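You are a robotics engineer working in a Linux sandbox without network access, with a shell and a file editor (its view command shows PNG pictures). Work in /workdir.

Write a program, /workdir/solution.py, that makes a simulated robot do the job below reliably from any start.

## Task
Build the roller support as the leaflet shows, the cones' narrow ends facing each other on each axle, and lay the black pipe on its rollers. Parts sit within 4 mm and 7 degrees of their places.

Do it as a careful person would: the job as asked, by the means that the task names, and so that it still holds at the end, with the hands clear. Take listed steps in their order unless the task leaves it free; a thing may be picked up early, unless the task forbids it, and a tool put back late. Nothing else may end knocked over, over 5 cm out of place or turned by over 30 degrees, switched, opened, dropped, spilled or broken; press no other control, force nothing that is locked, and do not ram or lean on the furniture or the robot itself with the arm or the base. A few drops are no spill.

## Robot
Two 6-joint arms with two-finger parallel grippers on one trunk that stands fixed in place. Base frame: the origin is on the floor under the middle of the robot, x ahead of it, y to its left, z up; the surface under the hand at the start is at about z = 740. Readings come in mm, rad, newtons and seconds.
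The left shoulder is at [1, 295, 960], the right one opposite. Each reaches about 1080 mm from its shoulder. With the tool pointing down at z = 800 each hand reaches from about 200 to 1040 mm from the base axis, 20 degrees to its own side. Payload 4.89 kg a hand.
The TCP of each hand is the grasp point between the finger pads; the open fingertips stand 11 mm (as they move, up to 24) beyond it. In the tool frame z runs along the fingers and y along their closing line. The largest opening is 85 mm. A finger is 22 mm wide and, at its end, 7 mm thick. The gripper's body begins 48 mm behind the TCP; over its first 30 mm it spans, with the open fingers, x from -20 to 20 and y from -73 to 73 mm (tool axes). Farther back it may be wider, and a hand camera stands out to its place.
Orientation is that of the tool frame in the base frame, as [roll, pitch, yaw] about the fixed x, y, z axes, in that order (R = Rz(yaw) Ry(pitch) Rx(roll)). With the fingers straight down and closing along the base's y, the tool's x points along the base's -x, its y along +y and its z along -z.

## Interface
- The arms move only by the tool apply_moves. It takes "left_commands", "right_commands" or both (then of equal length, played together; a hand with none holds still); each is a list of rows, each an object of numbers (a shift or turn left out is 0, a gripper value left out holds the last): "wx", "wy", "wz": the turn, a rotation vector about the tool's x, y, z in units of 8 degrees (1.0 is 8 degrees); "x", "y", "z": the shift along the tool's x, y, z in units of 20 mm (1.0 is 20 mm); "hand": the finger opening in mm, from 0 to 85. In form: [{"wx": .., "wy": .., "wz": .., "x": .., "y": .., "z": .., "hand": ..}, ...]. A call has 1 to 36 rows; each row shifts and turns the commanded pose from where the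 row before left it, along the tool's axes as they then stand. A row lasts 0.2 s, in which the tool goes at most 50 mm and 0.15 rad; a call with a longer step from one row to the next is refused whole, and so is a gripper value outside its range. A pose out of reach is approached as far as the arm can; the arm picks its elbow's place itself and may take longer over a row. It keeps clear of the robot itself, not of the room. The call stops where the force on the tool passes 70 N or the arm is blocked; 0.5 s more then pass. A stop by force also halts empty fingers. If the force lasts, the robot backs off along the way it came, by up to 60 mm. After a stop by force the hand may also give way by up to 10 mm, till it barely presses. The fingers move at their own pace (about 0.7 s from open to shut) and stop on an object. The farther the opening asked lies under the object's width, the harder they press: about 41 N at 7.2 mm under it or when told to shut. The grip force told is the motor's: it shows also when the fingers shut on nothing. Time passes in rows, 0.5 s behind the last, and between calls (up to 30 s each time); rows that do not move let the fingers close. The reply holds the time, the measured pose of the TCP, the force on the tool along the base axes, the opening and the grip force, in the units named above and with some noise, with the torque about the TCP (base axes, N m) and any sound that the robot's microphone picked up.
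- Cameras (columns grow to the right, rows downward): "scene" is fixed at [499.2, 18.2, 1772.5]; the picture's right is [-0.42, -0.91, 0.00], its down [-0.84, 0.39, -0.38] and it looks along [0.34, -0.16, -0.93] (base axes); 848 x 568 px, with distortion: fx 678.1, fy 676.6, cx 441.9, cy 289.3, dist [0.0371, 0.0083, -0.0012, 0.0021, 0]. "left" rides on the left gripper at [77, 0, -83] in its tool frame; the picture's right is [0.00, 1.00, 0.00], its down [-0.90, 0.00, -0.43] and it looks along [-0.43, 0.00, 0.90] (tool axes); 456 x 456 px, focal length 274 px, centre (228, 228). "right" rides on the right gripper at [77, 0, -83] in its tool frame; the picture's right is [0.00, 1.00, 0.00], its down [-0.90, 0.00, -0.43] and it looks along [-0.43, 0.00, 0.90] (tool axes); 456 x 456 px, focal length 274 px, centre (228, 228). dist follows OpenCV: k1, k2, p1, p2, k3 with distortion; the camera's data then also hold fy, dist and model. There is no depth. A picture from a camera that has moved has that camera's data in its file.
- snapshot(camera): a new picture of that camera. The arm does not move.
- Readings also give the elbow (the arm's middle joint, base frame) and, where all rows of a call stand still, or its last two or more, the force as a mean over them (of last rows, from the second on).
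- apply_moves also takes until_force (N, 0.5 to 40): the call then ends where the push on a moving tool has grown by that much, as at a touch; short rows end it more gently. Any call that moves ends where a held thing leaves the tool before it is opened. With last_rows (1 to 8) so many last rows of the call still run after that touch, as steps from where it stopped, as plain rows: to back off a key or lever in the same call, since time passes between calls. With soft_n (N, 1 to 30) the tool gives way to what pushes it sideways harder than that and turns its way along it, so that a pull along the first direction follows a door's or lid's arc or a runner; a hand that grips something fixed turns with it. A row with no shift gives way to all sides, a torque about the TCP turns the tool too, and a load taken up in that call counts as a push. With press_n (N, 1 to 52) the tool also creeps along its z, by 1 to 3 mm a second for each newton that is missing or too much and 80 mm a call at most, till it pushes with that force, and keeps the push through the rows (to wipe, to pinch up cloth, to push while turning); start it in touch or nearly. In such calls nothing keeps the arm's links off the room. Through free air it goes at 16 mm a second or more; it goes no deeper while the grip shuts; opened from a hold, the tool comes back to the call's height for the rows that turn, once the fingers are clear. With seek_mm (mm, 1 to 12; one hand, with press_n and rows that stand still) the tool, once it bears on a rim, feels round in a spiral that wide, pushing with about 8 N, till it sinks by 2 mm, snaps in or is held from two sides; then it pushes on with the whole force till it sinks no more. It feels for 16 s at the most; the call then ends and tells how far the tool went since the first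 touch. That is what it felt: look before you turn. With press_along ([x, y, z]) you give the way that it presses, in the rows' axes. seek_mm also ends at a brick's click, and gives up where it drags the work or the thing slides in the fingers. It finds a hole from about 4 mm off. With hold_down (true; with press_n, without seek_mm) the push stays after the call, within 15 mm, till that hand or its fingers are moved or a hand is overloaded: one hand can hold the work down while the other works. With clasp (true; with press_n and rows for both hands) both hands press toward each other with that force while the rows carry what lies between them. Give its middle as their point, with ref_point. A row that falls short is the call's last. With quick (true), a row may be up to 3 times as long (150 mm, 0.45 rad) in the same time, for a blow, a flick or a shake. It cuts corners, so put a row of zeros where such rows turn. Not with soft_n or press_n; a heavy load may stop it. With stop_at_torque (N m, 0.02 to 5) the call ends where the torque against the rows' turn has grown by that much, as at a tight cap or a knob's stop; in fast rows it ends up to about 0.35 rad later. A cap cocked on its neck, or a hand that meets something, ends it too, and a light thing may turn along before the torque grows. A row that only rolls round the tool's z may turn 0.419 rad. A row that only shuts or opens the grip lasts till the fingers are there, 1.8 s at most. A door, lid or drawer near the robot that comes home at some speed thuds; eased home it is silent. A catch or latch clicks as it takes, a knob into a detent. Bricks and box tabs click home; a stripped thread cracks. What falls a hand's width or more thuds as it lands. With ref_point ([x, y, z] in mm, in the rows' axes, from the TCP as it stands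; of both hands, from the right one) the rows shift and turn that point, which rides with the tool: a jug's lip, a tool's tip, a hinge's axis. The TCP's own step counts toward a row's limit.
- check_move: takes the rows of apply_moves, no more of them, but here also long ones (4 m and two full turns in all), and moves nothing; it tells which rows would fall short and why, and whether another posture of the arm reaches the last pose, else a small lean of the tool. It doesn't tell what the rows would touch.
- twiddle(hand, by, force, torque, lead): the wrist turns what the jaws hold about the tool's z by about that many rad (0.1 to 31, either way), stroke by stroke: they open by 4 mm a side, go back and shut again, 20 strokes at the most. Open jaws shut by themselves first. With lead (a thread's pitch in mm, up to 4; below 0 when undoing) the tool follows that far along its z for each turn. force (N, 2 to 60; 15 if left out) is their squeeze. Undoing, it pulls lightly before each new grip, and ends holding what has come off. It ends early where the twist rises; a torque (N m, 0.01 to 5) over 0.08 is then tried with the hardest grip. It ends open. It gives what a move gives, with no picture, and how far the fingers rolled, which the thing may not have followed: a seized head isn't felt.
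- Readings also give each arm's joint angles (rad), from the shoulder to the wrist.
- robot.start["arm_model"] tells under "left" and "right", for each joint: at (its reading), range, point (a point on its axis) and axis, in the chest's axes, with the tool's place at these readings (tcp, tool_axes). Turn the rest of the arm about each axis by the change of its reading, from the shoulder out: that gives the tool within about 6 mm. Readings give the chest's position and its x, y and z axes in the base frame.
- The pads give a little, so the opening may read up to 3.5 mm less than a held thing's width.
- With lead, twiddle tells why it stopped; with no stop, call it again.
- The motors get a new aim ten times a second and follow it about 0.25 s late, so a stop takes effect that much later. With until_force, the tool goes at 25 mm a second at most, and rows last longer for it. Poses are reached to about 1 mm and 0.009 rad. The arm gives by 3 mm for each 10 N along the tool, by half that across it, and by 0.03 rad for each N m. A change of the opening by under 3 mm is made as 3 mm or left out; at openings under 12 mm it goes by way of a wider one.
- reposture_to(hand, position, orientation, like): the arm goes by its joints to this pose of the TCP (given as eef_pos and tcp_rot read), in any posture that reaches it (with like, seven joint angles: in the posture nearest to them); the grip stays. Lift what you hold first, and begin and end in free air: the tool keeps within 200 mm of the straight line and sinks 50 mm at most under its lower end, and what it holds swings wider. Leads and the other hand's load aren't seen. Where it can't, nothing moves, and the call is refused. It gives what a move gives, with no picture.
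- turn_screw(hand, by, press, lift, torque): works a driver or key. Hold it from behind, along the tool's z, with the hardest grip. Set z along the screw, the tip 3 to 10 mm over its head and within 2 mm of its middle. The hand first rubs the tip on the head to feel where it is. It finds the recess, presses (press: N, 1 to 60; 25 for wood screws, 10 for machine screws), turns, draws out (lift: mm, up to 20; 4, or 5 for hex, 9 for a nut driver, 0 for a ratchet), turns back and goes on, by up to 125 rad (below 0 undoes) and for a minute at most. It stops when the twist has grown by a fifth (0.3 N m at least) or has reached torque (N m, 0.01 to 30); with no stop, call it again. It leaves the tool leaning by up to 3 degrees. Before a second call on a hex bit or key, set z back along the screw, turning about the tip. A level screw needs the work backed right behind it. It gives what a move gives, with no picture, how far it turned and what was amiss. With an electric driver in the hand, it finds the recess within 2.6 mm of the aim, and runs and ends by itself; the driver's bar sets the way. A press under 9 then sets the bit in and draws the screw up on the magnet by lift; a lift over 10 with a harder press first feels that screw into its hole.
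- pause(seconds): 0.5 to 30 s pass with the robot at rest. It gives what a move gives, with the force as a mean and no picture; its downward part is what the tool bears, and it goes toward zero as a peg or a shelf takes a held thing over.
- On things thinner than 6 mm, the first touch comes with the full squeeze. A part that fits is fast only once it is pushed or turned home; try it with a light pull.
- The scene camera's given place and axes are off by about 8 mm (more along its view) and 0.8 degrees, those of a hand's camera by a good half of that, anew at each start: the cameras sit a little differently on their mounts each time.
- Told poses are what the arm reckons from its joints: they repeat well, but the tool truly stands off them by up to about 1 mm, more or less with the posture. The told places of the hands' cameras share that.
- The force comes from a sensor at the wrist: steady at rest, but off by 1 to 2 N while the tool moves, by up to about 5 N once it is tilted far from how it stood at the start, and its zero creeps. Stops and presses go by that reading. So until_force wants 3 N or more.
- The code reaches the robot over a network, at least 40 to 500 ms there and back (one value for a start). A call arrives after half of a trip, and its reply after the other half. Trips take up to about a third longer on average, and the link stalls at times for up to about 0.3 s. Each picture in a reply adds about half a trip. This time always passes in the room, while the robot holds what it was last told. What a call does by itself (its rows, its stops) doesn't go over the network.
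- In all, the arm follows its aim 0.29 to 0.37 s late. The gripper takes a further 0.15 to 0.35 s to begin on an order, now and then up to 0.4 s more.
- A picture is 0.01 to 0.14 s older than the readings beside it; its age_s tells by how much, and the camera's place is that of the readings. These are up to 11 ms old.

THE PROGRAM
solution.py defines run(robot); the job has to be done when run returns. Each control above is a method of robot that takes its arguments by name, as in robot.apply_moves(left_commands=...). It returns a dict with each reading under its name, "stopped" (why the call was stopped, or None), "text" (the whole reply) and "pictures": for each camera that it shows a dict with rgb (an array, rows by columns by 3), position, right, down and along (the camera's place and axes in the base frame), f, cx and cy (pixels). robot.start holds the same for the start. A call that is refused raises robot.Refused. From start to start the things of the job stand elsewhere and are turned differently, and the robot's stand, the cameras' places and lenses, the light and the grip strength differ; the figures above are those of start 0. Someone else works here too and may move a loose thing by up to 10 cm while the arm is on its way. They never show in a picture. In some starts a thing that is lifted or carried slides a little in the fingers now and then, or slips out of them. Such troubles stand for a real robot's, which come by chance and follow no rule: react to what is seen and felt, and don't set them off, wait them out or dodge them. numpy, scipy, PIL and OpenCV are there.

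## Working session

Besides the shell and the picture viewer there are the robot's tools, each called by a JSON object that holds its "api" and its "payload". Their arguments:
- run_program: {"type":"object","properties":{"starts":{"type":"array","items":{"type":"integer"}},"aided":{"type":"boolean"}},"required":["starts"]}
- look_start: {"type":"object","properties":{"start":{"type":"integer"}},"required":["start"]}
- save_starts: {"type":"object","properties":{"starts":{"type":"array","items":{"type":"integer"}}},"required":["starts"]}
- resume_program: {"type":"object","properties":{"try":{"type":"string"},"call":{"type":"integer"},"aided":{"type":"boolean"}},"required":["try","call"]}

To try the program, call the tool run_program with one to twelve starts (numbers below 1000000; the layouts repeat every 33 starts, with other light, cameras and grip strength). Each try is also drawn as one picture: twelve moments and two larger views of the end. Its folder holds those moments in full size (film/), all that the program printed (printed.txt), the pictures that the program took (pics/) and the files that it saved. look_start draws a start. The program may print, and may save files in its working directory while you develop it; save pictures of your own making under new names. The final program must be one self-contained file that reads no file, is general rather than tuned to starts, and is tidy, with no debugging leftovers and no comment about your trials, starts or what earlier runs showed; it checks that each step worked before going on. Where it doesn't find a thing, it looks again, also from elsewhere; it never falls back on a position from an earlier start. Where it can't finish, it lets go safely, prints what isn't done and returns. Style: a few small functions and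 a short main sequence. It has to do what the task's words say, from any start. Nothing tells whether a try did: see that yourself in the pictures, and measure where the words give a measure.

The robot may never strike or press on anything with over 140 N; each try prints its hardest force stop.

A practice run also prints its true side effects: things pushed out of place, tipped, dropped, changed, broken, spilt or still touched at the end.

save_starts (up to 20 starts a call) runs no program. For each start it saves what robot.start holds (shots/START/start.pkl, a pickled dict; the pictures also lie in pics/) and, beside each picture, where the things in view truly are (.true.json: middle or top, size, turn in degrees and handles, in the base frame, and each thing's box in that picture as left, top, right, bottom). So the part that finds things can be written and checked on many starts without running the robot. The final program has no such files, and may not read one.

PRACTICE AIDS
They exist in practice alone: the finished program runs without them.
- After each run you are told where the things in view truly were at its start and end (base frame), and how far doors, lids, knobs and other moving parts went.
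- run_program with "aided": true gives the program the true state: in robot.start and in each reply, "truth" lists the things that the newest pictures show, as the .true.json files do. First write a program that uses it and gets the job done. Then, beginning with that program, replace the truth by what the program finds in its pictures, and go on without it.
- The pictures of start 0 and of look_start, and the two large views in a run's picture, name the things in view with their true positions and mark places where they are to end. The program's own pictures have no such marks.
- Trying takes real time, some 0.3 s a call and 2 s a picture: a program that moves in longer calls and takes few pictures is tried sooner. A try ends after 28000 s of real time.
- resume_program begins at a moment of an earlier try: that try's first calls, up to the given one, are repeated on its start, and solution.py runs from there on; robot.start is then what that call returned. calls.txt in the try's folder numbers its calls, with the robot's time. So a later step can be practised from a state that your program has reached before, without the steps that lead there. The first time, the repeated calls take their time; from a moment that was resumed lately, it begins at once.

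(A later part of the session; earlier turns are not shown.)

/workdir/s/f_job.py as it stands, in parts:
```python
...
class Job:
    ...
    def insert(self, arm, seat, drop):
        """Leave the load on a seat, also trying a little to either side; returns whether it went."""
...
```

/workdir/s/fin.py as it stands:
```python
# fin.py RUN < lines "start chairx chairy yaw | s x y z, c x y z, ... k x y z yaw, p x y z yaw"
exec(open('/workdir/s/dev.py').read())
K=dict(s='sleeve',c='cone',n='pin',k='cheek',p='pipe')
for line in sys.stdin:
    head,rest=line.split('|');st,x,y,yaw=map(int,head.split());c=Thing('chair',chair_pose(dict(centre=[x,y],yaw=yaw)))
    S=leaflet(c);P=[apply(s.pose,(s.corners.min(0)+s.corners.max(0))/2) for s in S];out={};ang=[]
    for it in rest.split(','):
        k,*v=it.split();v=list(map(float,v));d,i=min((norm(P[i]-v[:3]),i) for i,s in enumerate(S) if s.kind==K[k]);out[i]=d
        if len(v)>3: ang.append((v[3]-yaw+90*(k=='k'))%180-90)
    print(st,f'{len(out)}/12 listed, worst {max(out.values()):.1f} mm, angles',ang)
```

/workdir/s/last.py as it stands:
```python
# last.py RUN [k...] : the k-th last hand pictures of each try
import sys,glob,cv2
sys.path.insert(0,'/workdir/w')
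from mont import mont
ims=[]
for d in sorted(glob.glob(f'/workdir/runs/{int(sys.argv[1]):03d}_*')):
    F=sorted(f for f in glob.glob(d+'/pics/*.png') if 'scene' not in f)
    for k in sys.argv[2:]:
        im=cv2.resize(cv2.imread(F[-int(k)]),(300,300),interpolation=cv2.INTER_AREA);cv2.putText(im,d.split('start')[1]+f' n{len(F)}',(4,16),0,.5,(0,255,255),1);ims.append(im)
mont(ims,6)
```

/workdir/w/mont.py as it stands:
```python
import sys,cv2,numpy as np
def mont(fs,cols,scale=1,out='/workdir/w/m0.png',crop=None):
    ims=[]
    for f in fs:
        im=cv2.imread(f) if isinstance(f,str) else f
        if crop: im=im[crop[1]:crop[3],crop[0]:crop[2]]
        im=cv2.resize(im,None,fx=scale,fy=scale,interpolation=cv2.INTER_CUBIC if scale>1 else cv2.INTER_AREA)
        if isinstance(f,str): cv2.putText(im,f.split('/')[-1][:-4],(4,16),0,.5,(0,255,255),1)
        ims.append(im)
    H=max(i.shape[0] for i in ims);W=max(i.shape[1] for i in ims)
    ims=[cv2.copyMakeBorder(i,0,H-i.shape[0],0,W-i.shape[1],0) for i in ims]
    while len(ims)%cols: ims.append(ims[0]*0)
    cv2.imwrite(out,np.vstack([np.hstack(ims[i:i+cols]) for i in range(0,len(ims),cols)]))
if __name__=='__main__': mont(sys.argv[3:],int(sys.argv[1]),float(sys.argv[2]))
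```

View /workdir/w/m0.png

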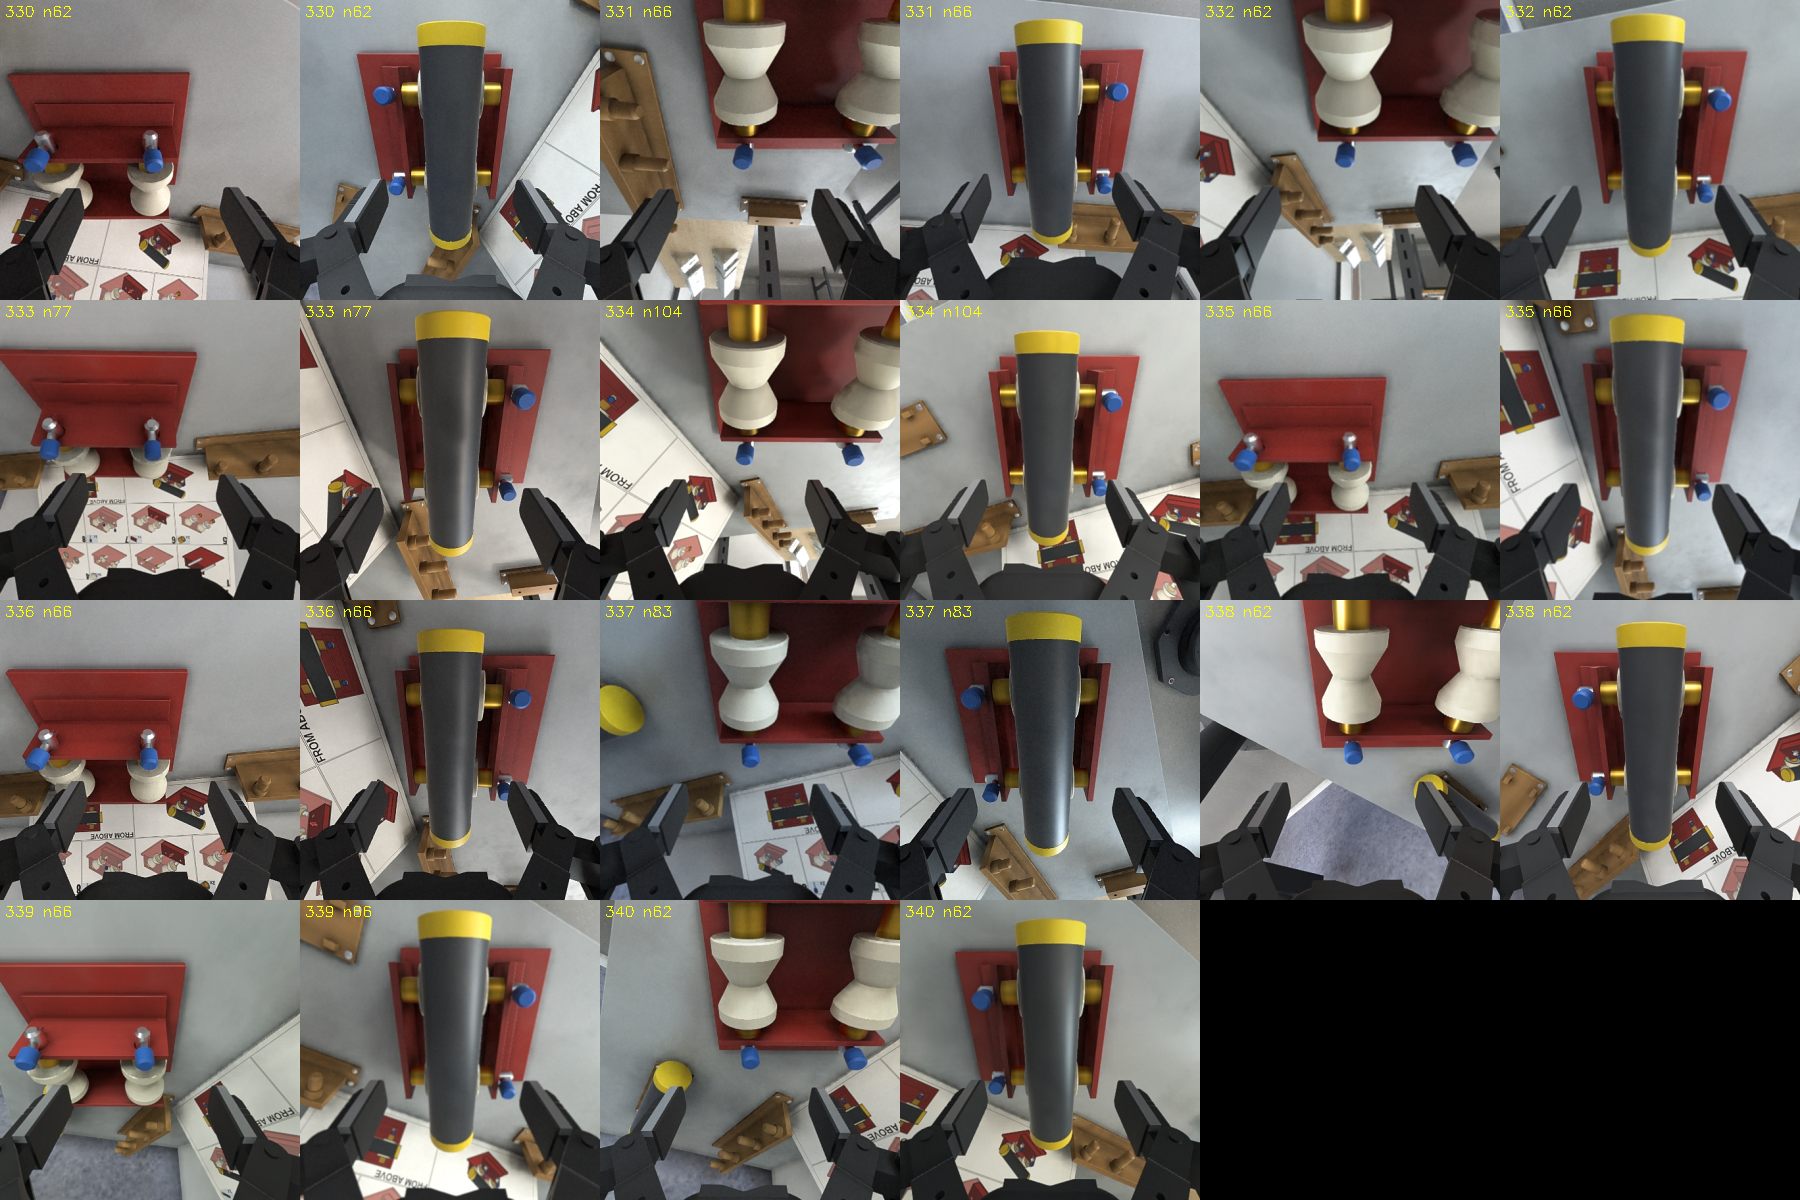

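```bash
cd /workdir/s; head -5 ../runs/040_start334/calls.txt; awk '{$1="";$2="";print}' ../runs/040_start334/calls.txt | sort | uniq -c; ls ../runs/040_start334/pics | head -4; cat > seq.py <<'E'
# seq.py RUN.START first last [size]
import sys,glob,cv2
sys.path.insert(0,'/workdir/w')
from mont import mont
ims=[]
for a in sys.argv[2:]:
    r,ks=a.split(':');r,s=r.split('.');F=sorted(f for f in glob.glob(f'/workdir/runs/{int(r):03d}_start{s}/pics/*.png') if 'scene' not in f)
    lo,hi=map(int,ks.split('-'));n=int(sys.argv[1])
    for k in range(lo,min(hi+1,len(F))):
        im=cv2.resize(cv2.imread(F[k]),(n,n),interpolation=cv2.INTER_AREA);cv2.putText(im,f'{s}:{k}',(2,10),0,.35,(0,255,255),1);ims.append(im)
mont(ims,1800//n)
E
python3 seq.py 120 40.334:12-103
```

```text
1 3.1 s apply_moves
2 6.0 s apply_moves
3 6.3 s snapshot
4 10.6 s apply_moves
5 10.8 s snapshot
    276   s apply_moves
    102   s snapshot
000_left.json
000_left.png
000_right.json
000_right.png
```

View /workdir/w/m0.png

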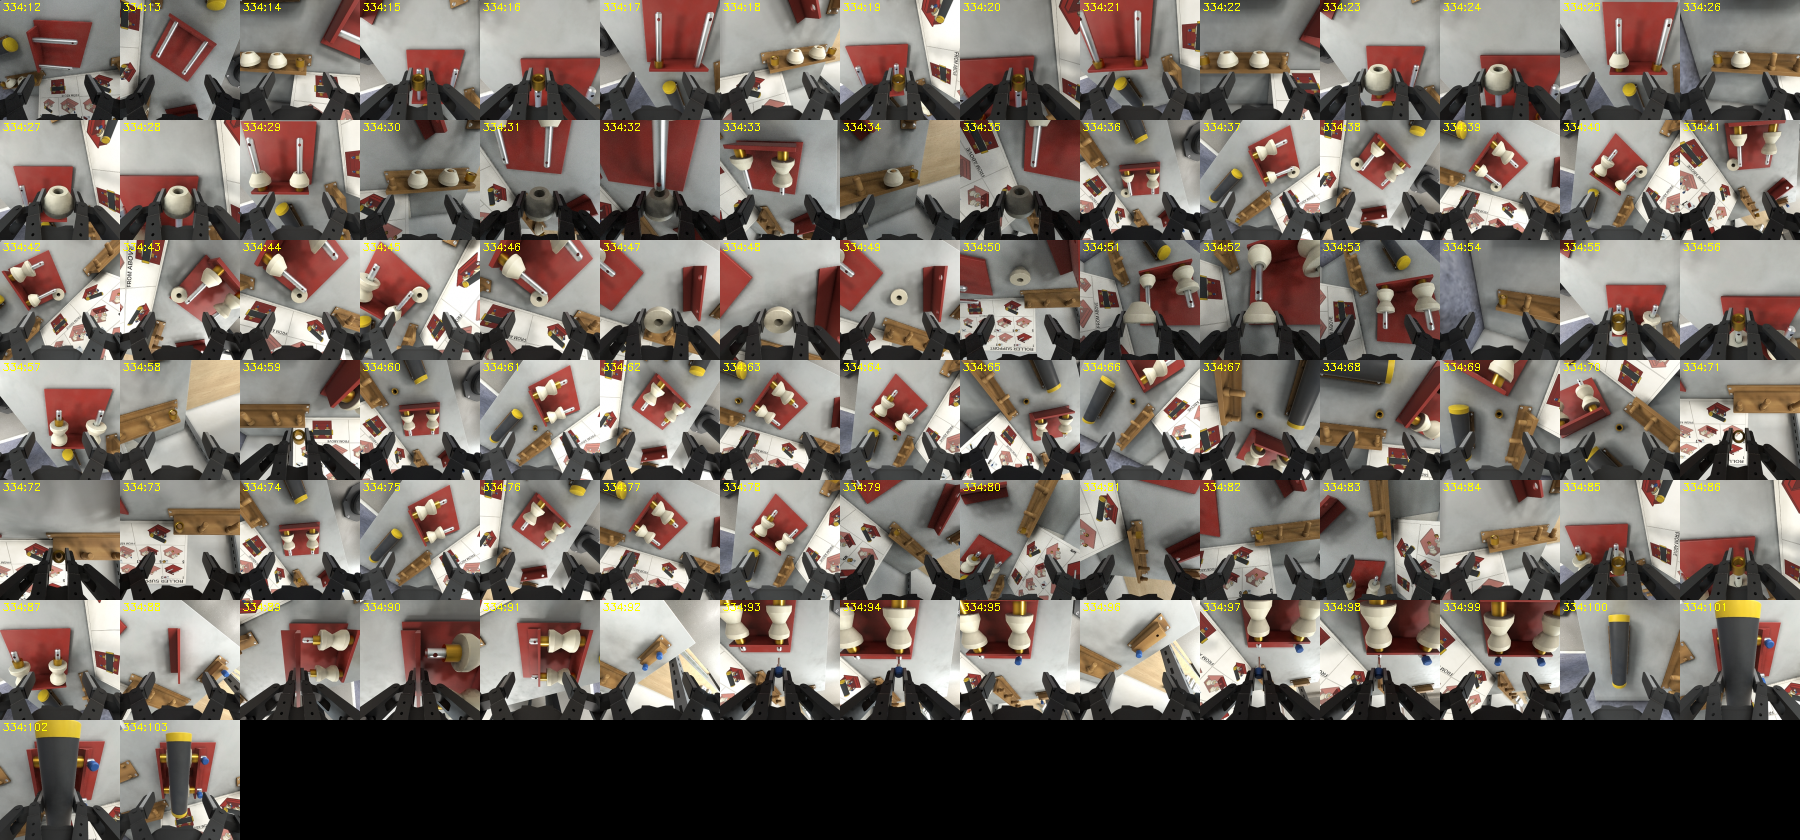

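{"api": "run_program", "payload": {"starts": [341,342,343,344,345,346,347,348,349,350,351]}}

```text
start 341: the program ran to its end; ended at 706 s after 256 calls; force stops 0; side effects: none; picture: runs/041_start341/film.png
truly, at the start (base frame, mm): roller chair middle [800.0, -135.0, 774.0], turned -100.0 degrees; spacer sleeve middle [888.0, 247.0, 794.0], turned -90.0 degrees; cone roller middle [881.0, 185.0, 794.0], turned -90.0 degrees; cone roller middle [881.0, 105.0, 794.0], turned -90.0 degrees; spacer sleeve middle [888.0, 43.0, 794.0], turned -90.0 degrees; linch pin middle [690.0, 250.0, 774.0], turned -90.0 degrees; spacer sleeve middle [888.0, -323.0, 794.0], turned -90.0 degrees; cone roller middle [881.0, -385.0, 794.0], turned -90.0 degrees; cone roller middle [881.0, -465.0, 794.0], turned -90.0 degrees; spacer sleeve middle [888.0, -527.0, 794.0], turned -90.0 degrees; linch pin middle [750.0, 250.0, 774.0], turned -90.0 degrees; front cheek middle [701.0, 118.0, 769.0], turned -126.0 degrees; heating pipe middle [716.0, -410.0, 770.0], turned -180.0 degrees
truly, at the end (base frame, mm): roller chair middle [800.0, -135.0, 774.0], turned -100.0 degrees; spacer sleeve middle [795.0, -84.0, 794.0], turned -100.0 degrees; cone roller middle [819.0, -88.0, 794.0], turned 80.0 degrees; cone roller middle [802.0, -186.0, 794.0], turned 80.0 degrees; linch pin middle [757.0, -179.0, 802.0], turned 20.0 degrees; cone roller middle [832.0, -191.0, 794.0], turned -100.0 degrees; cone roller middle [849.0, -93.0, 794.0], turned -100.0 degrees; spacer sleeve middle [778.0, -182.0, 794.0], turned -100.0 degrees; linch pin middle [774.0, -79.0, 802.0], turned -100.0 degrees; front cheek middle [761.0, -129.0, 779.0], turned -100.0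 degrees; heating pipe middle [826.0, -140.0, 835.0], turned -10.0 degrees

start 342: the program ran to its end; ended at 686 s after 257 calls; force stops 0; side effects: none; picture: runs/041_start342/film.png
truly, at the start (base frame, mm): roller chair middle [783.0, -166.0, 774.0], turned -175.0 degrees; spacer sleeve middle [888.0, 247.0, 794.0], turned -90.0 degrees; cone roller middle [882.0, 185.0, 794.0], turned -90.0 degrees; cone roller middle [882.0, 105.0, 794.0], turned -90.0 degrees; spacer sleeve middle [888.0, 43.0, 794.0], turned -90.0 degrees; linch pin middle [690.0, 250.0, 774.0], turned -90.0 degrees; spacer sleeve middle [887.0, -323.0, 794.0], turned -90.0 degrees; cone roller middle [881.0, -385.0, 794.0], turned -90.0 degrees; cone roller middle [881.0, -465.0, 794.0], turned -90.0 degrees; spacer sleeve middle [887.0, -527.0, 794.0], turned -90.0 degrees; linch pin middle [750.0, 250.0, 774.0], turned -90.0 degrees; front cheek middle [779.0, 74.0, 769.0], turned 74.0 degrees; heating pipe middle [715.0, -410.0, 770.0], turned -180.0 degrees
truly, at the end (base frame, mm): roller chair middle [783.0, -166.0, 774.0], turned -175.0 degrees; spacer sleeve middle [832.0, -149.0, 794.0], turned -175.0 degrees; cone roller middle [834.0, -173.0, 794.0], turned 5.0 degrees; cone roller middle [735.0, -182.0, 794.0], turned 5.0 degrees; spacer sleeve middle [839.0, -227.0, 794.0], turned -175.0 degrees; linch pin middle [730.0, -137.0, 802.0], turned -175.0 degrees; spacer sleeve middle [739.0, -236.0, 794.0], turned -175.0 degrees; cone roller middle [737.0, -212.0, 794.0], turned -175.0 degrees; cone roller middle [837.0, -203.0, 794.0], turned -175.0 degrees; spacer sleeve middle [732.0, -158.0, 794.0], turned -175.0 degrees; linch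 pin middle [829.0, -127.0, 802.0], turned -40.0 degrees; front cheek middle [779.0, -128.0, 779.0], turned -175.0 degrees; heating pipe middle [786.0, -193.0, 835.0], turned -86.0 degrees

start 343: the program ran to its end; ended at 870 s after 290 calls; force stops 0; side effects: none; picture: runs/041_start343/film.png
truly, at the start (base frame, mm): roller chair middle [747.0, -48.0, 774.0], turned 20.0 degrees; spacer sleeve middle [888.0, 297.0, 794.0], turned -90.0 degrees; cone roller middle [881.0, 235.0, 794.0], turned -90.0 degrees; cone roller middle [881.0, 155.0, 794.0], turned -90.0 degrees; spacer sleeve middle [888.0, 93.0, 794.0], turned -90.0 degrees; linch pin middle [690.0, 300.0, 774.0], turned -90.0 degrees; spacer sleeve middle [888.0, -273.0, 794.0], turned -90.0 degrees; cone roller middle [881.0, -335.0, 794.0], turned -90.0 degrees; cone roller middle [881.0, -415.0, 794.0], turned -90.0 degrees; spacer sleeve middle [888.0, -477.0, 794.0], turned -90.0 degrees; linch pin middle [750.0, 300.0, 774.0], turned -90.0 degrees; front cheek middle [677.0, 174.0, 769.0], turned 76.0 degrees; heating pipe middle [716.0, -360.0, 770.0], turned -180.0 degrees
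truly, at the end (base frame, mm): roller chair middle [747.0, -48.0, 774.0], turned 20.0 degrees; spacer sleeve middle [704.0, -77.0, 794.0], turned 20.0 degrees; cone roller middle [696.0, -54.0, 794.0], turned -160.0 degrees; cone roller middle [790.0, -20.0, 794.0], turned -160.0 degrees; spacer sleeve middle [678.0, -4.0, 794.0], turned 20.0 degrees; linch pin middle [806.0, -63.0, 802.0], turned -160.0 degrees; spacer sleeve middle [772.0, 30.0, 794.0], turned 20.0 degrees; cone roller middle [780.0, 8.0, 794.0], turned 20.0 degrees; cone roller middle [686.0, -26.0, 794.0], turned 20.0 degrees; spacer sleeve middle [798.0, -43.0, 794.0], turned 20.0 degrees; linch pin middle [712.0, -98.0, 802.0], turned -144.0 degrees; front cheek middle [759.0, -85.0, 779.0], turned 20.0 degrees; heating pipe middle [738.0, -23.0, 835.0], turned -70.0 degrees

start 344: the program ran to its end; ended at 836 s after 279 calls; force stops 0; side effects: none; picture: runs/041_start344/film.png
truly, at the start (base frame, mm): roller chair middle [792.0, -137.0, 774.0], turned 167.0 degrees; spacer sleeve middle [888.0, 247.0, 794.0], turned -90.0 degrees; cone roller middle [881.0, 185.0, 794.0], turned -90.0 degrees; cone roller middle [881.0, 105.0, 794.0], turned -90.0 degrees; spacer sleeve middle [888.0, 43.0, 794.0], turned -90.0 degrees; linch pin middle [690.0, 250.0, 774.0], turned -90.0 degrees; spacer sleeve middle [888.0, -323.0, 794.0], turned -90.0 degrees; cone roller middle [881.0, -385.0, 794.0], turned -90.0 degrees; cone roller middle [881.0, -465.0, 794.0], turned -90.0 degrees; spacer sleeve middle [888.0, -527.0, 794.0], turned -90.0 degrees; linch pin middle [750.0, 250.0, 774.0], turned -90.0 degrees; front cheek middle [751.0, 72.0, 769.0], turned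 -7.0 degrees; heating pipe middle [716.0, -410.0, 770.0], turned -180.0 degrees
truly, at the end (base frame, mm): roller chair middle [792.0, -137.0, 774.0], turned 167.0 degrees; spacer sleeve middle [844.0, -135.0, 794.0], turned 167.0 degrees; cone roller middle [839.0, -159.0, 794.0], turned -13.0 degrees; cone roller middle [741.0, -137.0, 794.0], turned -13.0 degrees; spacer sleeve middle [827.0, -211.0, 794.0], turned 167.0 degrees; linch pin middle [751.0, -92.0, 802.0], turned 167.0 degrees; spacer sleeve middle [729.0, -189.0, 794.0], turned 167.0 degrees; cone roller middle [734.0, -166.0, 794.0], turned 167.0 degrees; cone roller middle [832.0, -188.0, 794.0], turned 167.0 degrees; spacer sleeve middle [746.0, -113.0, 794.0], turned 167.0 degrees; linch pin middle [849.0, -115.0, 802.0], turned -58.0 degrees; front cheek middle [800.0, -99.0, 779.0], turned 167.0 degrees; heating pipe middle [787.0, -163.0, 835.0], turned -103.0 degrees

start 345: the program ran to its end; ended at 1025 s after 385 calls; force stops 0; side effects: none; picture: runs/041_start345/film.png
truly, at the start (base frame, mm): roller chair middle [763.0, -116.0, 774.0], turned -154.0 degrees; spacer sleeve middle [888.0, 297.0, 794.0], turned -90.0 degrees; cone roller middle [881.0, 235.0, 794.0], turned -90.0 degrees; cone roller middle [881.0, 155.0, 794.0], turned -90.0 degrees; spacer sleeve middle [888.0, 93.0, 794.0], turned -90.0 degrees; linch pin middle [690.0, 300.0, 774.0], turned -90.0 degrees; spacer sleeve middle [888.0, -273.0, 794.0], turned -90.0 degrees; cone roller middle [881.0, -335.0, 794.0], turned -90.0 degrees; cone roller middle [881.0, -415.0, 794.0], turned -90.0 degrees; spacer sleeve middle [888.0, -477.0, 794.0], turned -90.0 degrees; linch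 pin middle [750.0, 300.0, 774.0], turned -90.0 degrees; front cheek middle [749.0, 89.0, 769.0], turned 53.0 degrees; heating pipe middle [716.0, -360.0, 770.0], turned -180.0 degrees; spray bottle middle [821.0, 530.0, 1232.0], turned -80.0 degrees
truly, at the end (base frame, mm): roller chair middle [763.0, -116.0, 774.0], turned -154.0 degrees; spacer sleeve middle [803.0, -82.0, 794.0], turned -154.0 degrees; cone roller middle [813.0, -104.0, 794.0], turned 26.0 degrees; cone roller middle [723.0, -147.0, 794.0], turned 26.0 degrees; spacer sleeve middle [836.0, -153.0, 794.0], turned -154.0 degrees; linch pin middle [704.0, -106.0, 802.0], turned -155.0 degrees; spacer sleeve middle [746.0, -196.0, 794.0], turned -154.0 degrees; cone roller middle [736.0, -174.0, 794.0], turned -154.0 degrees; cone roller middle [826.0, -131.0, 794.0], turned -154.0 degrees; spacer sleeve middle [713.0, -126.0, 794.0], turned -154.0 degrees; linch pin middle [794.0, -62.0, 802.0], turned 25.0 degrees; front cheek middle [747.0, -80.0, 779.0], turned -154.0 degrees; heating pipe middle [775.0, -139.0, 835.0], turned -65.0 degrees

start 346: the program ran to its end; ended at 754 s after 270 calls; force stops 0; side effects: none; picture: runs/041_start346/film.png
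truly, at the start (base frame, mm): roller chair middle [768.0, -150.0, 774.0], turned -112.0 degrees; spacer sleeve middle [888.0, 247.0, 794.0], turned -90.0 degrees; cone roller middle [881.0, 185.0, 794.0], turned -90.0 degrees; cone roller middle [881.0, 105.0, 794.0], turned -90.0 degrees; spacer sleeve middle [888.0, 43.0, 794.0], turned -90.0 degrees; linch pin middle [690.0, 250.0, 774.0], turned -90.0 degrees; spacer sleeve middle [888.0, -323.0, 794.0], turned -90.0 degrees; cone roller middle [881.0, -385.0, 794.0], turned -90.0 degrees; cone roller middle [881.0, -465.0, 794.0], turned -90.0 degrees; spacer sleeve middle [888.0, -527.0, 794.0], turned -90.0 degrees; linch pin middle [750.0, 250.0, 774.0], turned -90.0 degrees; front cheek middle [717.0, 107.0, 769.0], turned 116.0 degrees; heating pipe middle [716.0, -410.0, 770.0], turned -180.0 degrees
truly, at the end (base frame, mm): roller chair middle [768.0, -150.0, 774.0], turned -112.0 degrees; spacer sleeve middle [775.0, -99.0, 794.0], turned -112.0 degrees; cone roller middle [797.0, -108.0, 794.0], turned 68.0 degrees; cone roller middle [760.0, -201.0, 794.0], turned 68.0 degrees; spacer sleeve middle [847.0, -128.0, 794.0], turned -112.0 degrees; linch pin middle [717.0, -185.0, 802.0], turned 23.0 degrees; spacer sleeve middle [810.0, -221.0, 794.0], turned -112.0 degrees; cone roller middle [788.0, -212.0, 794.0], turned -112.0 degrees; cone roller middle [825.0, -119.0, 794.0], turned -112.0 degrees; spacer sleeve middle [738.0, -192.0, 794.0], turned -112.0 degrees; linch pin middle [754.0, -90.0, 802.0], turned -112.0 degrees; front cheek middle [732.0, -136.0, 779.0], turned -112.0 degrees; heating pipe middle [792.0, -160.0, 835.0], turned -22.0 degrees

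start 347: the program ran to its end; ended at 719 s after 248 calls; force stops 0; side effects: none; picture: runs/041_start347/film.png
truly, at the start (base frame, mm): roller chair middle [781.0, -160.0, 774.0], turned -152.0 degrees; spacer sleeve middle [888.0, 197.0, 794.0], turned -90.0 degrees; cone roller middle [881.0, 135.0, 794.0], turned -90.0 degrees; cone roller middle [881.0, 55.0, 794.0], turned -90.0 degrees; spacer sleeve middle [888.0, -7.0, 794.0], turned -90.0 degrees; linch pin middle [690.0, 200.0, 774.0], turned -90.0 degrees; spacer sleeve middle [888.0, -373.0, 794.0], turned -90.0 degrees; cone roller middle [881.0, -435.0, 794.0], turned -90.0 degrees; cone roller middle [881.0, -515.0, 794.0], turned -90.0 degrees; spacer sleeve middle [888.0, -577.0, 794.0], turned -90.0 degrees; linch pin middle [750.0, 200.0, 774.0], turned -90.0 degrees; front cheek middle [692.0, 109.0, 769.0], turned -133.0 degrees; heating pipe middle [716.0, -460.0, 770.0], turned -180.0 degrees
truly, at the end (base frame, mm): roller chair middle [781.0, -160.0, 774.0], turned -152.0 degrees; spacer sleeve middle [819.0, -125.0, 794.0], turned -152.0 degrees; cone roller middle [830.0, -146.0, 794.0], turned 28.0 degrees; cone roller middle [742.0, -193.0, 794.0], turned 28.0 degrees; spacer sleeve middle [856.0, -194.0, 794.0], turned -152.0 degrees; linch pin middle [719.0, -153.0, 802.0], turned -17.0 degrees; spacer sleeve middle [767.0, -241.0, 794.0], turned -152.0 degrees; cone roller middle [756.0, -220.0, 794.0], turned -152.0 degrees; cone roller middle [844.0, -173.0, 794.0], turned -152.0 degrees; spacer sleeve middle [731.0, -172.0, 794.0], turned -152.0 degrees; linch pin middle [809.0, -105.0, 802.0], turned -17.0 degrees; front cheek middle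 [762.0, -126.0, 779.0], turned -152.0 degrees; heating pipe middle [793.0, -183.0, 835.0], turned -62.0 degrees

start 348: the program ran to its end; ended at 702 s after 251 calls; force stops 0; side effects: none; picture: runs/041_start348/film.png
truly, at the start (base frame, mm): roller chair middle [784.0, -225.0, 774.0], turned 87.0 degrees; spacer sleeve middle [888.0, 197.0, 794.0], turned -90.0 degrees; cone roller middle [881.0, 135.0, 794.0], turned -90.0 degrees; cone roller middle [881.0, 55.0, 794.0], turned -90.0 degrees; spacer sleeve middle [888.0, -7.0, 794.0], turned -90.0 degrees; linch pin middle [690.0, 200.0, 774.0], turned -90.0 degrees; spacer sleeve middle [888.0, -373.0, 794.0], turned -90.0 degrees; cone roller middle [881.0, -435.0, 794.0], turned -90.0 degrees; cone roller middle [881.0, -515.0, 794.0], turned -90.0 degrees; spacer sleeve middle [888.0, -577.0, 794.0], turned -90.0 degrees; linch pin middle [750.0, 200.0, 774.0], turned -90.0 degrees; front cheek middle [717.0, 23.0, 769.0], turned 96.0 degrees; heating pipe middle [716.0, -460.0, 770.0], turned -180.0 degrees
truly, at the end (base frame, mm): roller chair middle [784.0, -225.0, 774.0], turned 86.0 degrees; spacer sleeve middle [794.0, -275.0, 794.0], turned 86.0 degrees; cone roller middle [770.0, -274.0, 794.0], turned -94.0 degrees; cone roller middle [776.0, -174.0, 794.0], turned -94.0 degrees; spacer sleeve middle [716.0, -270.0, 794.0], turned 86.0 degrees; linch pin middle [822.0, -178.0, 802.0], turned -139.0 degrees; spacer sleeve middle [722.0, -171.0, 794.0], turned 86.0 degrees; cone roller middle [746.0, -172.0, 794.0], turned 86.0 degrees; cone roller middle [740.0, -272.0, 794.0], turned 86.0 degrees; spacer sleeve middle [800.0, -176.0, 794.0], turned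 86.0 degrees; linch pin middle [816.0, -277.0, 802.0], turned -139.0 degrees; front cheek middle [823.0, -227.0, 779.0], turned 86.0 degrees; heating pipe middle [758.0, -224.0, 835.0], turned -3.0 degrees

start 349: the program ran to its end; ended at 757 s after 278 calls; force stops 0; side effects: none; picture: runs/041_start349/film.png
truly, at the start (base frame, mm): roller chair middle [816.0, -175.0, 774.0], turned -94.0 degrees; spacer sleeve middle [888.0, 247.0, 794.0], turned -90.0 degrees; cone roller middle [881.0, 185.0, 794.0], turned -90.0 degrees; cone roller middle [881.0, 105.0, 794.0], turned -90.0 degrees; spacer sleeve middle [888.0, 43.0, 794.0], turned -90.0 degrees; linch pin middle [690.0, 250.0, 774.0], turned -90.0 degrees; spacer sleeve middle [888.0, -323.0, 794.0], turned -90.0 degrees; cone roller middle [881.0, -385.0, 794.0], turned -90.0 degrees; cone roller middle [881.0, -465.0, 794.0], turned -90.0 degrees; spacer sleeve middle [888.0, -527.0, 794.0], turned -90.0 degrees; linch pin middle [750.0, 250.0, 774.0], turned -90.0 degrees; front cheek middle [720.0, 73.0, 769.0], turned -122.0 degrees; heating pipe middle [716.0, -410.0, 770.0], turned -180.0 degrees
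truly, at the end (base frame, mm): roller chair middle [816.0, -175.0, 774.0], turned -94.0 degrees; spacer sleeve middle [806.0, -124.0, 794.0], turned -94.0 degrees; cone roller middle [830.0, -126.0, 794.0], turned 86.0 degrees; cone roller middle [822.0, -226.0, 794.0], turned 86.0 degrees; spacer sleeve middle [884.0, -130.0, 794.0], turned -94.0 degrees; linch pin middle [777.0, -222.0, 802.0], turned 25.0 degrees; spacer sleeve middle [876.0, -230.0, 794.0], turned -94.0 degrees; cone roller middle [853.0, -228.0, 794.0], turned -94.0 degrees; cone roller middle [860.0, -129.0, 794.0], turned -94.0 degrees; spacer sleeve middle [798.0, -224.0, 794.0], turned -95.0 degrees; linch pin middle [785.0, -122.0, 802.0], turned -95.0 degrees; front cheek middle [776.0, -171.0, 779.0], turned -94.0 degrees; heating pipe middle [842.0, -176.0, 835.0], turned -5.0 degrees

start 350: the program ran to its end; ended at 878 s after 282 calls; force stops 0; side effects: none; picture: runs/041_start350/film.png
truly, at the start (base frame, mm): roller chair middle [789.0, -195.0, 774.0], turned -81.0 degrees; spacer sleeve middle [888.0, 197.0, 794.0], turned -90.0 degrees; cone roller middle [882.0, 135.0, 794.0], turned -90.0 degrees; cone roller middle [882.0, 55.0, 794.0], turned -90.0 degrees; spacer sleeve middle [887.0, -7.0, 794.0], turned -90.0 degrees; linch pin middle [690.0, 200.0, 774.0], turned -90.0 degrees; spacer sleeve middle [887.0, -373.0, 794.0], turned -90.0 degrees; cone roller middle [881.0, -435.0, 794.0], turned -90.0 degrees; cone roller middle [881.0, -515.0, 794.0], turned -90.0 degrees; spacer sleeve middle [887.0, -577.0, 794.0], turned -90.0 degrees; linch pin middle [750.0, 200.0, 774.0], turned -90.0 degrees; front cheek middle [1013.0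, 122.0, 769.0], turned 67.0 degrees; heating pipe middle [715.0, -460.0, 770.0], turned -180.0 degrees
truly, at the end (base frame, mm): roller chair middle [789.0, -195.0, 774.0], turned -81.0 degrees; spacer sleeve middle [768.0, -147.0, 794.0], turned -81.0 degrees; cone roller middle [792.0, -143.0, 794.0], turned 99.0 degrees; cone roller middle [807.0, -242.0, 794.0], turned 99.0 degrees; spacer sleeve middle [845.0, -135.0, 794.0], turned -81.0 degrees; linch pin middle [762.0, -250.0, 802.0], turned 98.0 degrees; spacer sleeve middle [860.0, -234.0, 794.0], turned -81.0 degrees; cone roller middle [837.0, -238.0, 794.0], turned -81.0 degrees; cone roller middle [822.0, -139.0, 794.0], turned -81.0 degrees; spacer sleeve middle [783.0, -246.0, 794.0], turned -81.0 degrees; linch pin middle [746.0, -150.0, 802.0], turned 39.0 degrees; front cheek middle [750.0, -201.0, 779.0], turned -81.0 degrees; heating pipe middle [814.0, -191.0, 835.0], turned -172.0 degrees

start 351: the program ran to its end; ended at 789 s after 253 calls; force stops 0; side effects: none; picture: runs/041_start351/film.png
truly, at the start (base frame, mm): roller chair middle [797.0, -209.0, 774.0], turned -115.0 degrees; spacer sleeve middle [938.0, 197.0, 794.0], turned -90.0 degrees; cone roller middle [932.0, 135.0, 794.0], turned -90.0 degrees; cone roller middle [932.0, 55.0, 794.0], turned -90.0 degrees; spacer sleeve middle [937.0, -7.0, 794.0], turned -90.0 degrees; linch pin middle [740.0, 200.0, 774.0], turned -90.0 degrees; spacer sleeve middle [937.0, -373.0, 794.0], turned -90.0 degrees; cone roller middle [931.0, -435.0, 794.0], turned -90.0 degrees; cone roller middle [931.0, -515.0, 794.0], turned -90.0 degrees; spacer sleeve middle [937.0, -577.0, 794.0], turned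 -90.0 degrees; linch pin middle [800.0, 200.0, 774.0], turned -90.0 degrees; front cheek middle [774.0, -12.0, 769.0], turned 26.0 degrees; heating pipe middle [765.0, -460.0, 770.0], turned -180.0 degrees
truly, at the end (base frame, mm): roller chair middle [797.0, -209.0, 774.0], turned -115.0 degrees; spacer sleeve middle [807.0, -158.0, 794.0], turned -115.0 degrees; cone roller middle [828.0, -168.0, 794.0], turned 65.0 degrees; cone roller middle [786.0, -259.0, 794.0], turned 65.0 degrees; linch pin middle [744.0, -238.0, 802.0], turned 20.0 degrees; cone roller middle [813.0, -272.0, 794.0], turned -115.0 degrees; cone roller middle [856.0, -181.0, 794.0], turned -115.0 degrees; spacer sleeve middle [764.0, -248.0, 794.0], turned -115.0 degrees; linch pin middle [787.0, -148.0, 802.0], turned -115.0 degrees; front cheek middle [762.0, -192.0, 779.0], turned -115.0 degrees; heating pipe middle [821.0, -220.0, 835.0], turned -26.0 degrees
```

```bash
cd /workdir/s; python3 fin.py <<'E'
341 800 -135 -100|s 795 -84 794,c 819 -88 794,c 802 -186 794,n 757 -179 802,c 832 -191 794,c 849 -93 794,s 778 -182 794,n 774 -79 802,k 761 -129 779 -100,p 826 -140 835 -10
342 783 -166 -175|s 832 -149 794,c 834 -173 794,c 735 -182 794,s 839 -227 794,n 730 -137 802,s 739 -236 794,c 737 -212 794,c 837 -203 794,s 732 -158 794,n 829 -127 802,k 779 -128 779 -175,p 786 -193 835 -86
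343 747 -48 20|s 704 -77 794,c 696 -54 794,c 790 -20 794,s 678 -4 794,n 806 -63 802,s 772 30 794,c 780 8 794,c 686 -26 794,s 798 -43 794,n 712 -98 802,k 759 -85 779 20,p 738 -23 835 -70
344 792 -137 167|s 844 -135 794,c 839 -159 794,c 741 -137 794,s 827 -211 794,n 751 -92 802,s 729 -189 794,c 734 -166 794,c 832 -188 794,s 746 -113 794,n 849 -115 802,k 800 -99 779 167,p 787 -163 835 -103
345 763 -116 -154|s 803 -82 794,c 813 -104 794,c 723 -147 794,s 836 -153 794,n 704 -106 802,s 746 -196 794,c 736 -174 794,c 826 -131 794,s 713 -126 794,n 794 -62 802,k 747 -80 779 -154,p 775 -139 835 -65
346 768 -150 -112|s 775 -99 794,c 797 -108 794,c 760 -201 794,s 847 -128 794,n 717 -185 802,s 810 -221 794,c 788 -212 794,c 825 -119 794,s 738 -192 794,n 754 -90 802,k 732 -136 779 -112,p 792 -160 835 -22
347 781 -160 -152|s 819 -125 794,c 830 -146 794,c 742 -193 794,s 856 -194 794,n 719 -153 802,s 767 -241 794,c 756 -220 794,c 844 -173 794,s 731 -172 794,n 809 -105 802,k 762 -126 779 -152,p 793 -183 835 -62
348 784 -225 86|s 794 -275 794,c 770 -274 794,c 776 -174 794,s 716 -270 794,n 822 -178 802,s 722 -171 794,c 746 -172 794,c 740 -272 794,s 800 -176 794,n 816 -277 802,k 823 -227 779 86,p 758 -224 835 -3
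349 816 -175 -94|s 806 -124 794,c 830 -126 794,c 822 -226 794,s 884 -130 794,n 777 -222 802,s 876 -230 794,c 853 -228 794,c 860 -129 794,s 798 -224 794,n 785 -122 802,k 776 -171 779 -94,p 842 -176 835 -5
350 789 -195 -81|s 768 -147 794,c 792 -143 794,c 807 -242 794,s 845 -135 794,n 762 -250 802,s 860 -234 794,c 837 -238 794,c 822 -139 794,s 783 -246 794,n 746 -150 802,k 750 -201 779 -81,p 814 -191 835 -172
351 797 -209 -115|s 807 -158 794,c 828 -168 794,c 786 -259 794,n 744 -238 802,c 813 -272 794,c 856 -181 794,s 764 -248 794,n 787 -148 802,k 762 -192 779 -115,p 821 -220 835 -26
E
cat ../runs/041_*/printed.txt; python3 last.py 41 5 1
```

```text
341 10/12 listed, worst 1.6 mm, angles [0.0, 0.0]
342 12/12 listed, worst 1.5 mm, angles [0.0, -1.0]
343 12/12 listed, worst 1.8 mm, angles [0.0, 0.0]
344 12/12 listed, worst 1.5 mm, angles [0.0, 0.0]
345 12/12 listed, worst 1.9 mm, angles [0.0, -1.0]
346 12/12 listed, worst 1.8 mm, angles [0.0, 0.0]
347 12/12 listed, worst 1.5 mm, angles [0.0, 0.0]
348 12/12 listed, worst 1.4 mm, angles [0.0, 1.0]
349 12/12 listed, worst 2.2 mm, angles [0.0, -1.0]
350 12/12 listed, worst 1.5 mm, angles [0.0, -1.0]
351 10/12 listed, worst 1.5 mm, angles [0.0, -1.0]
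```

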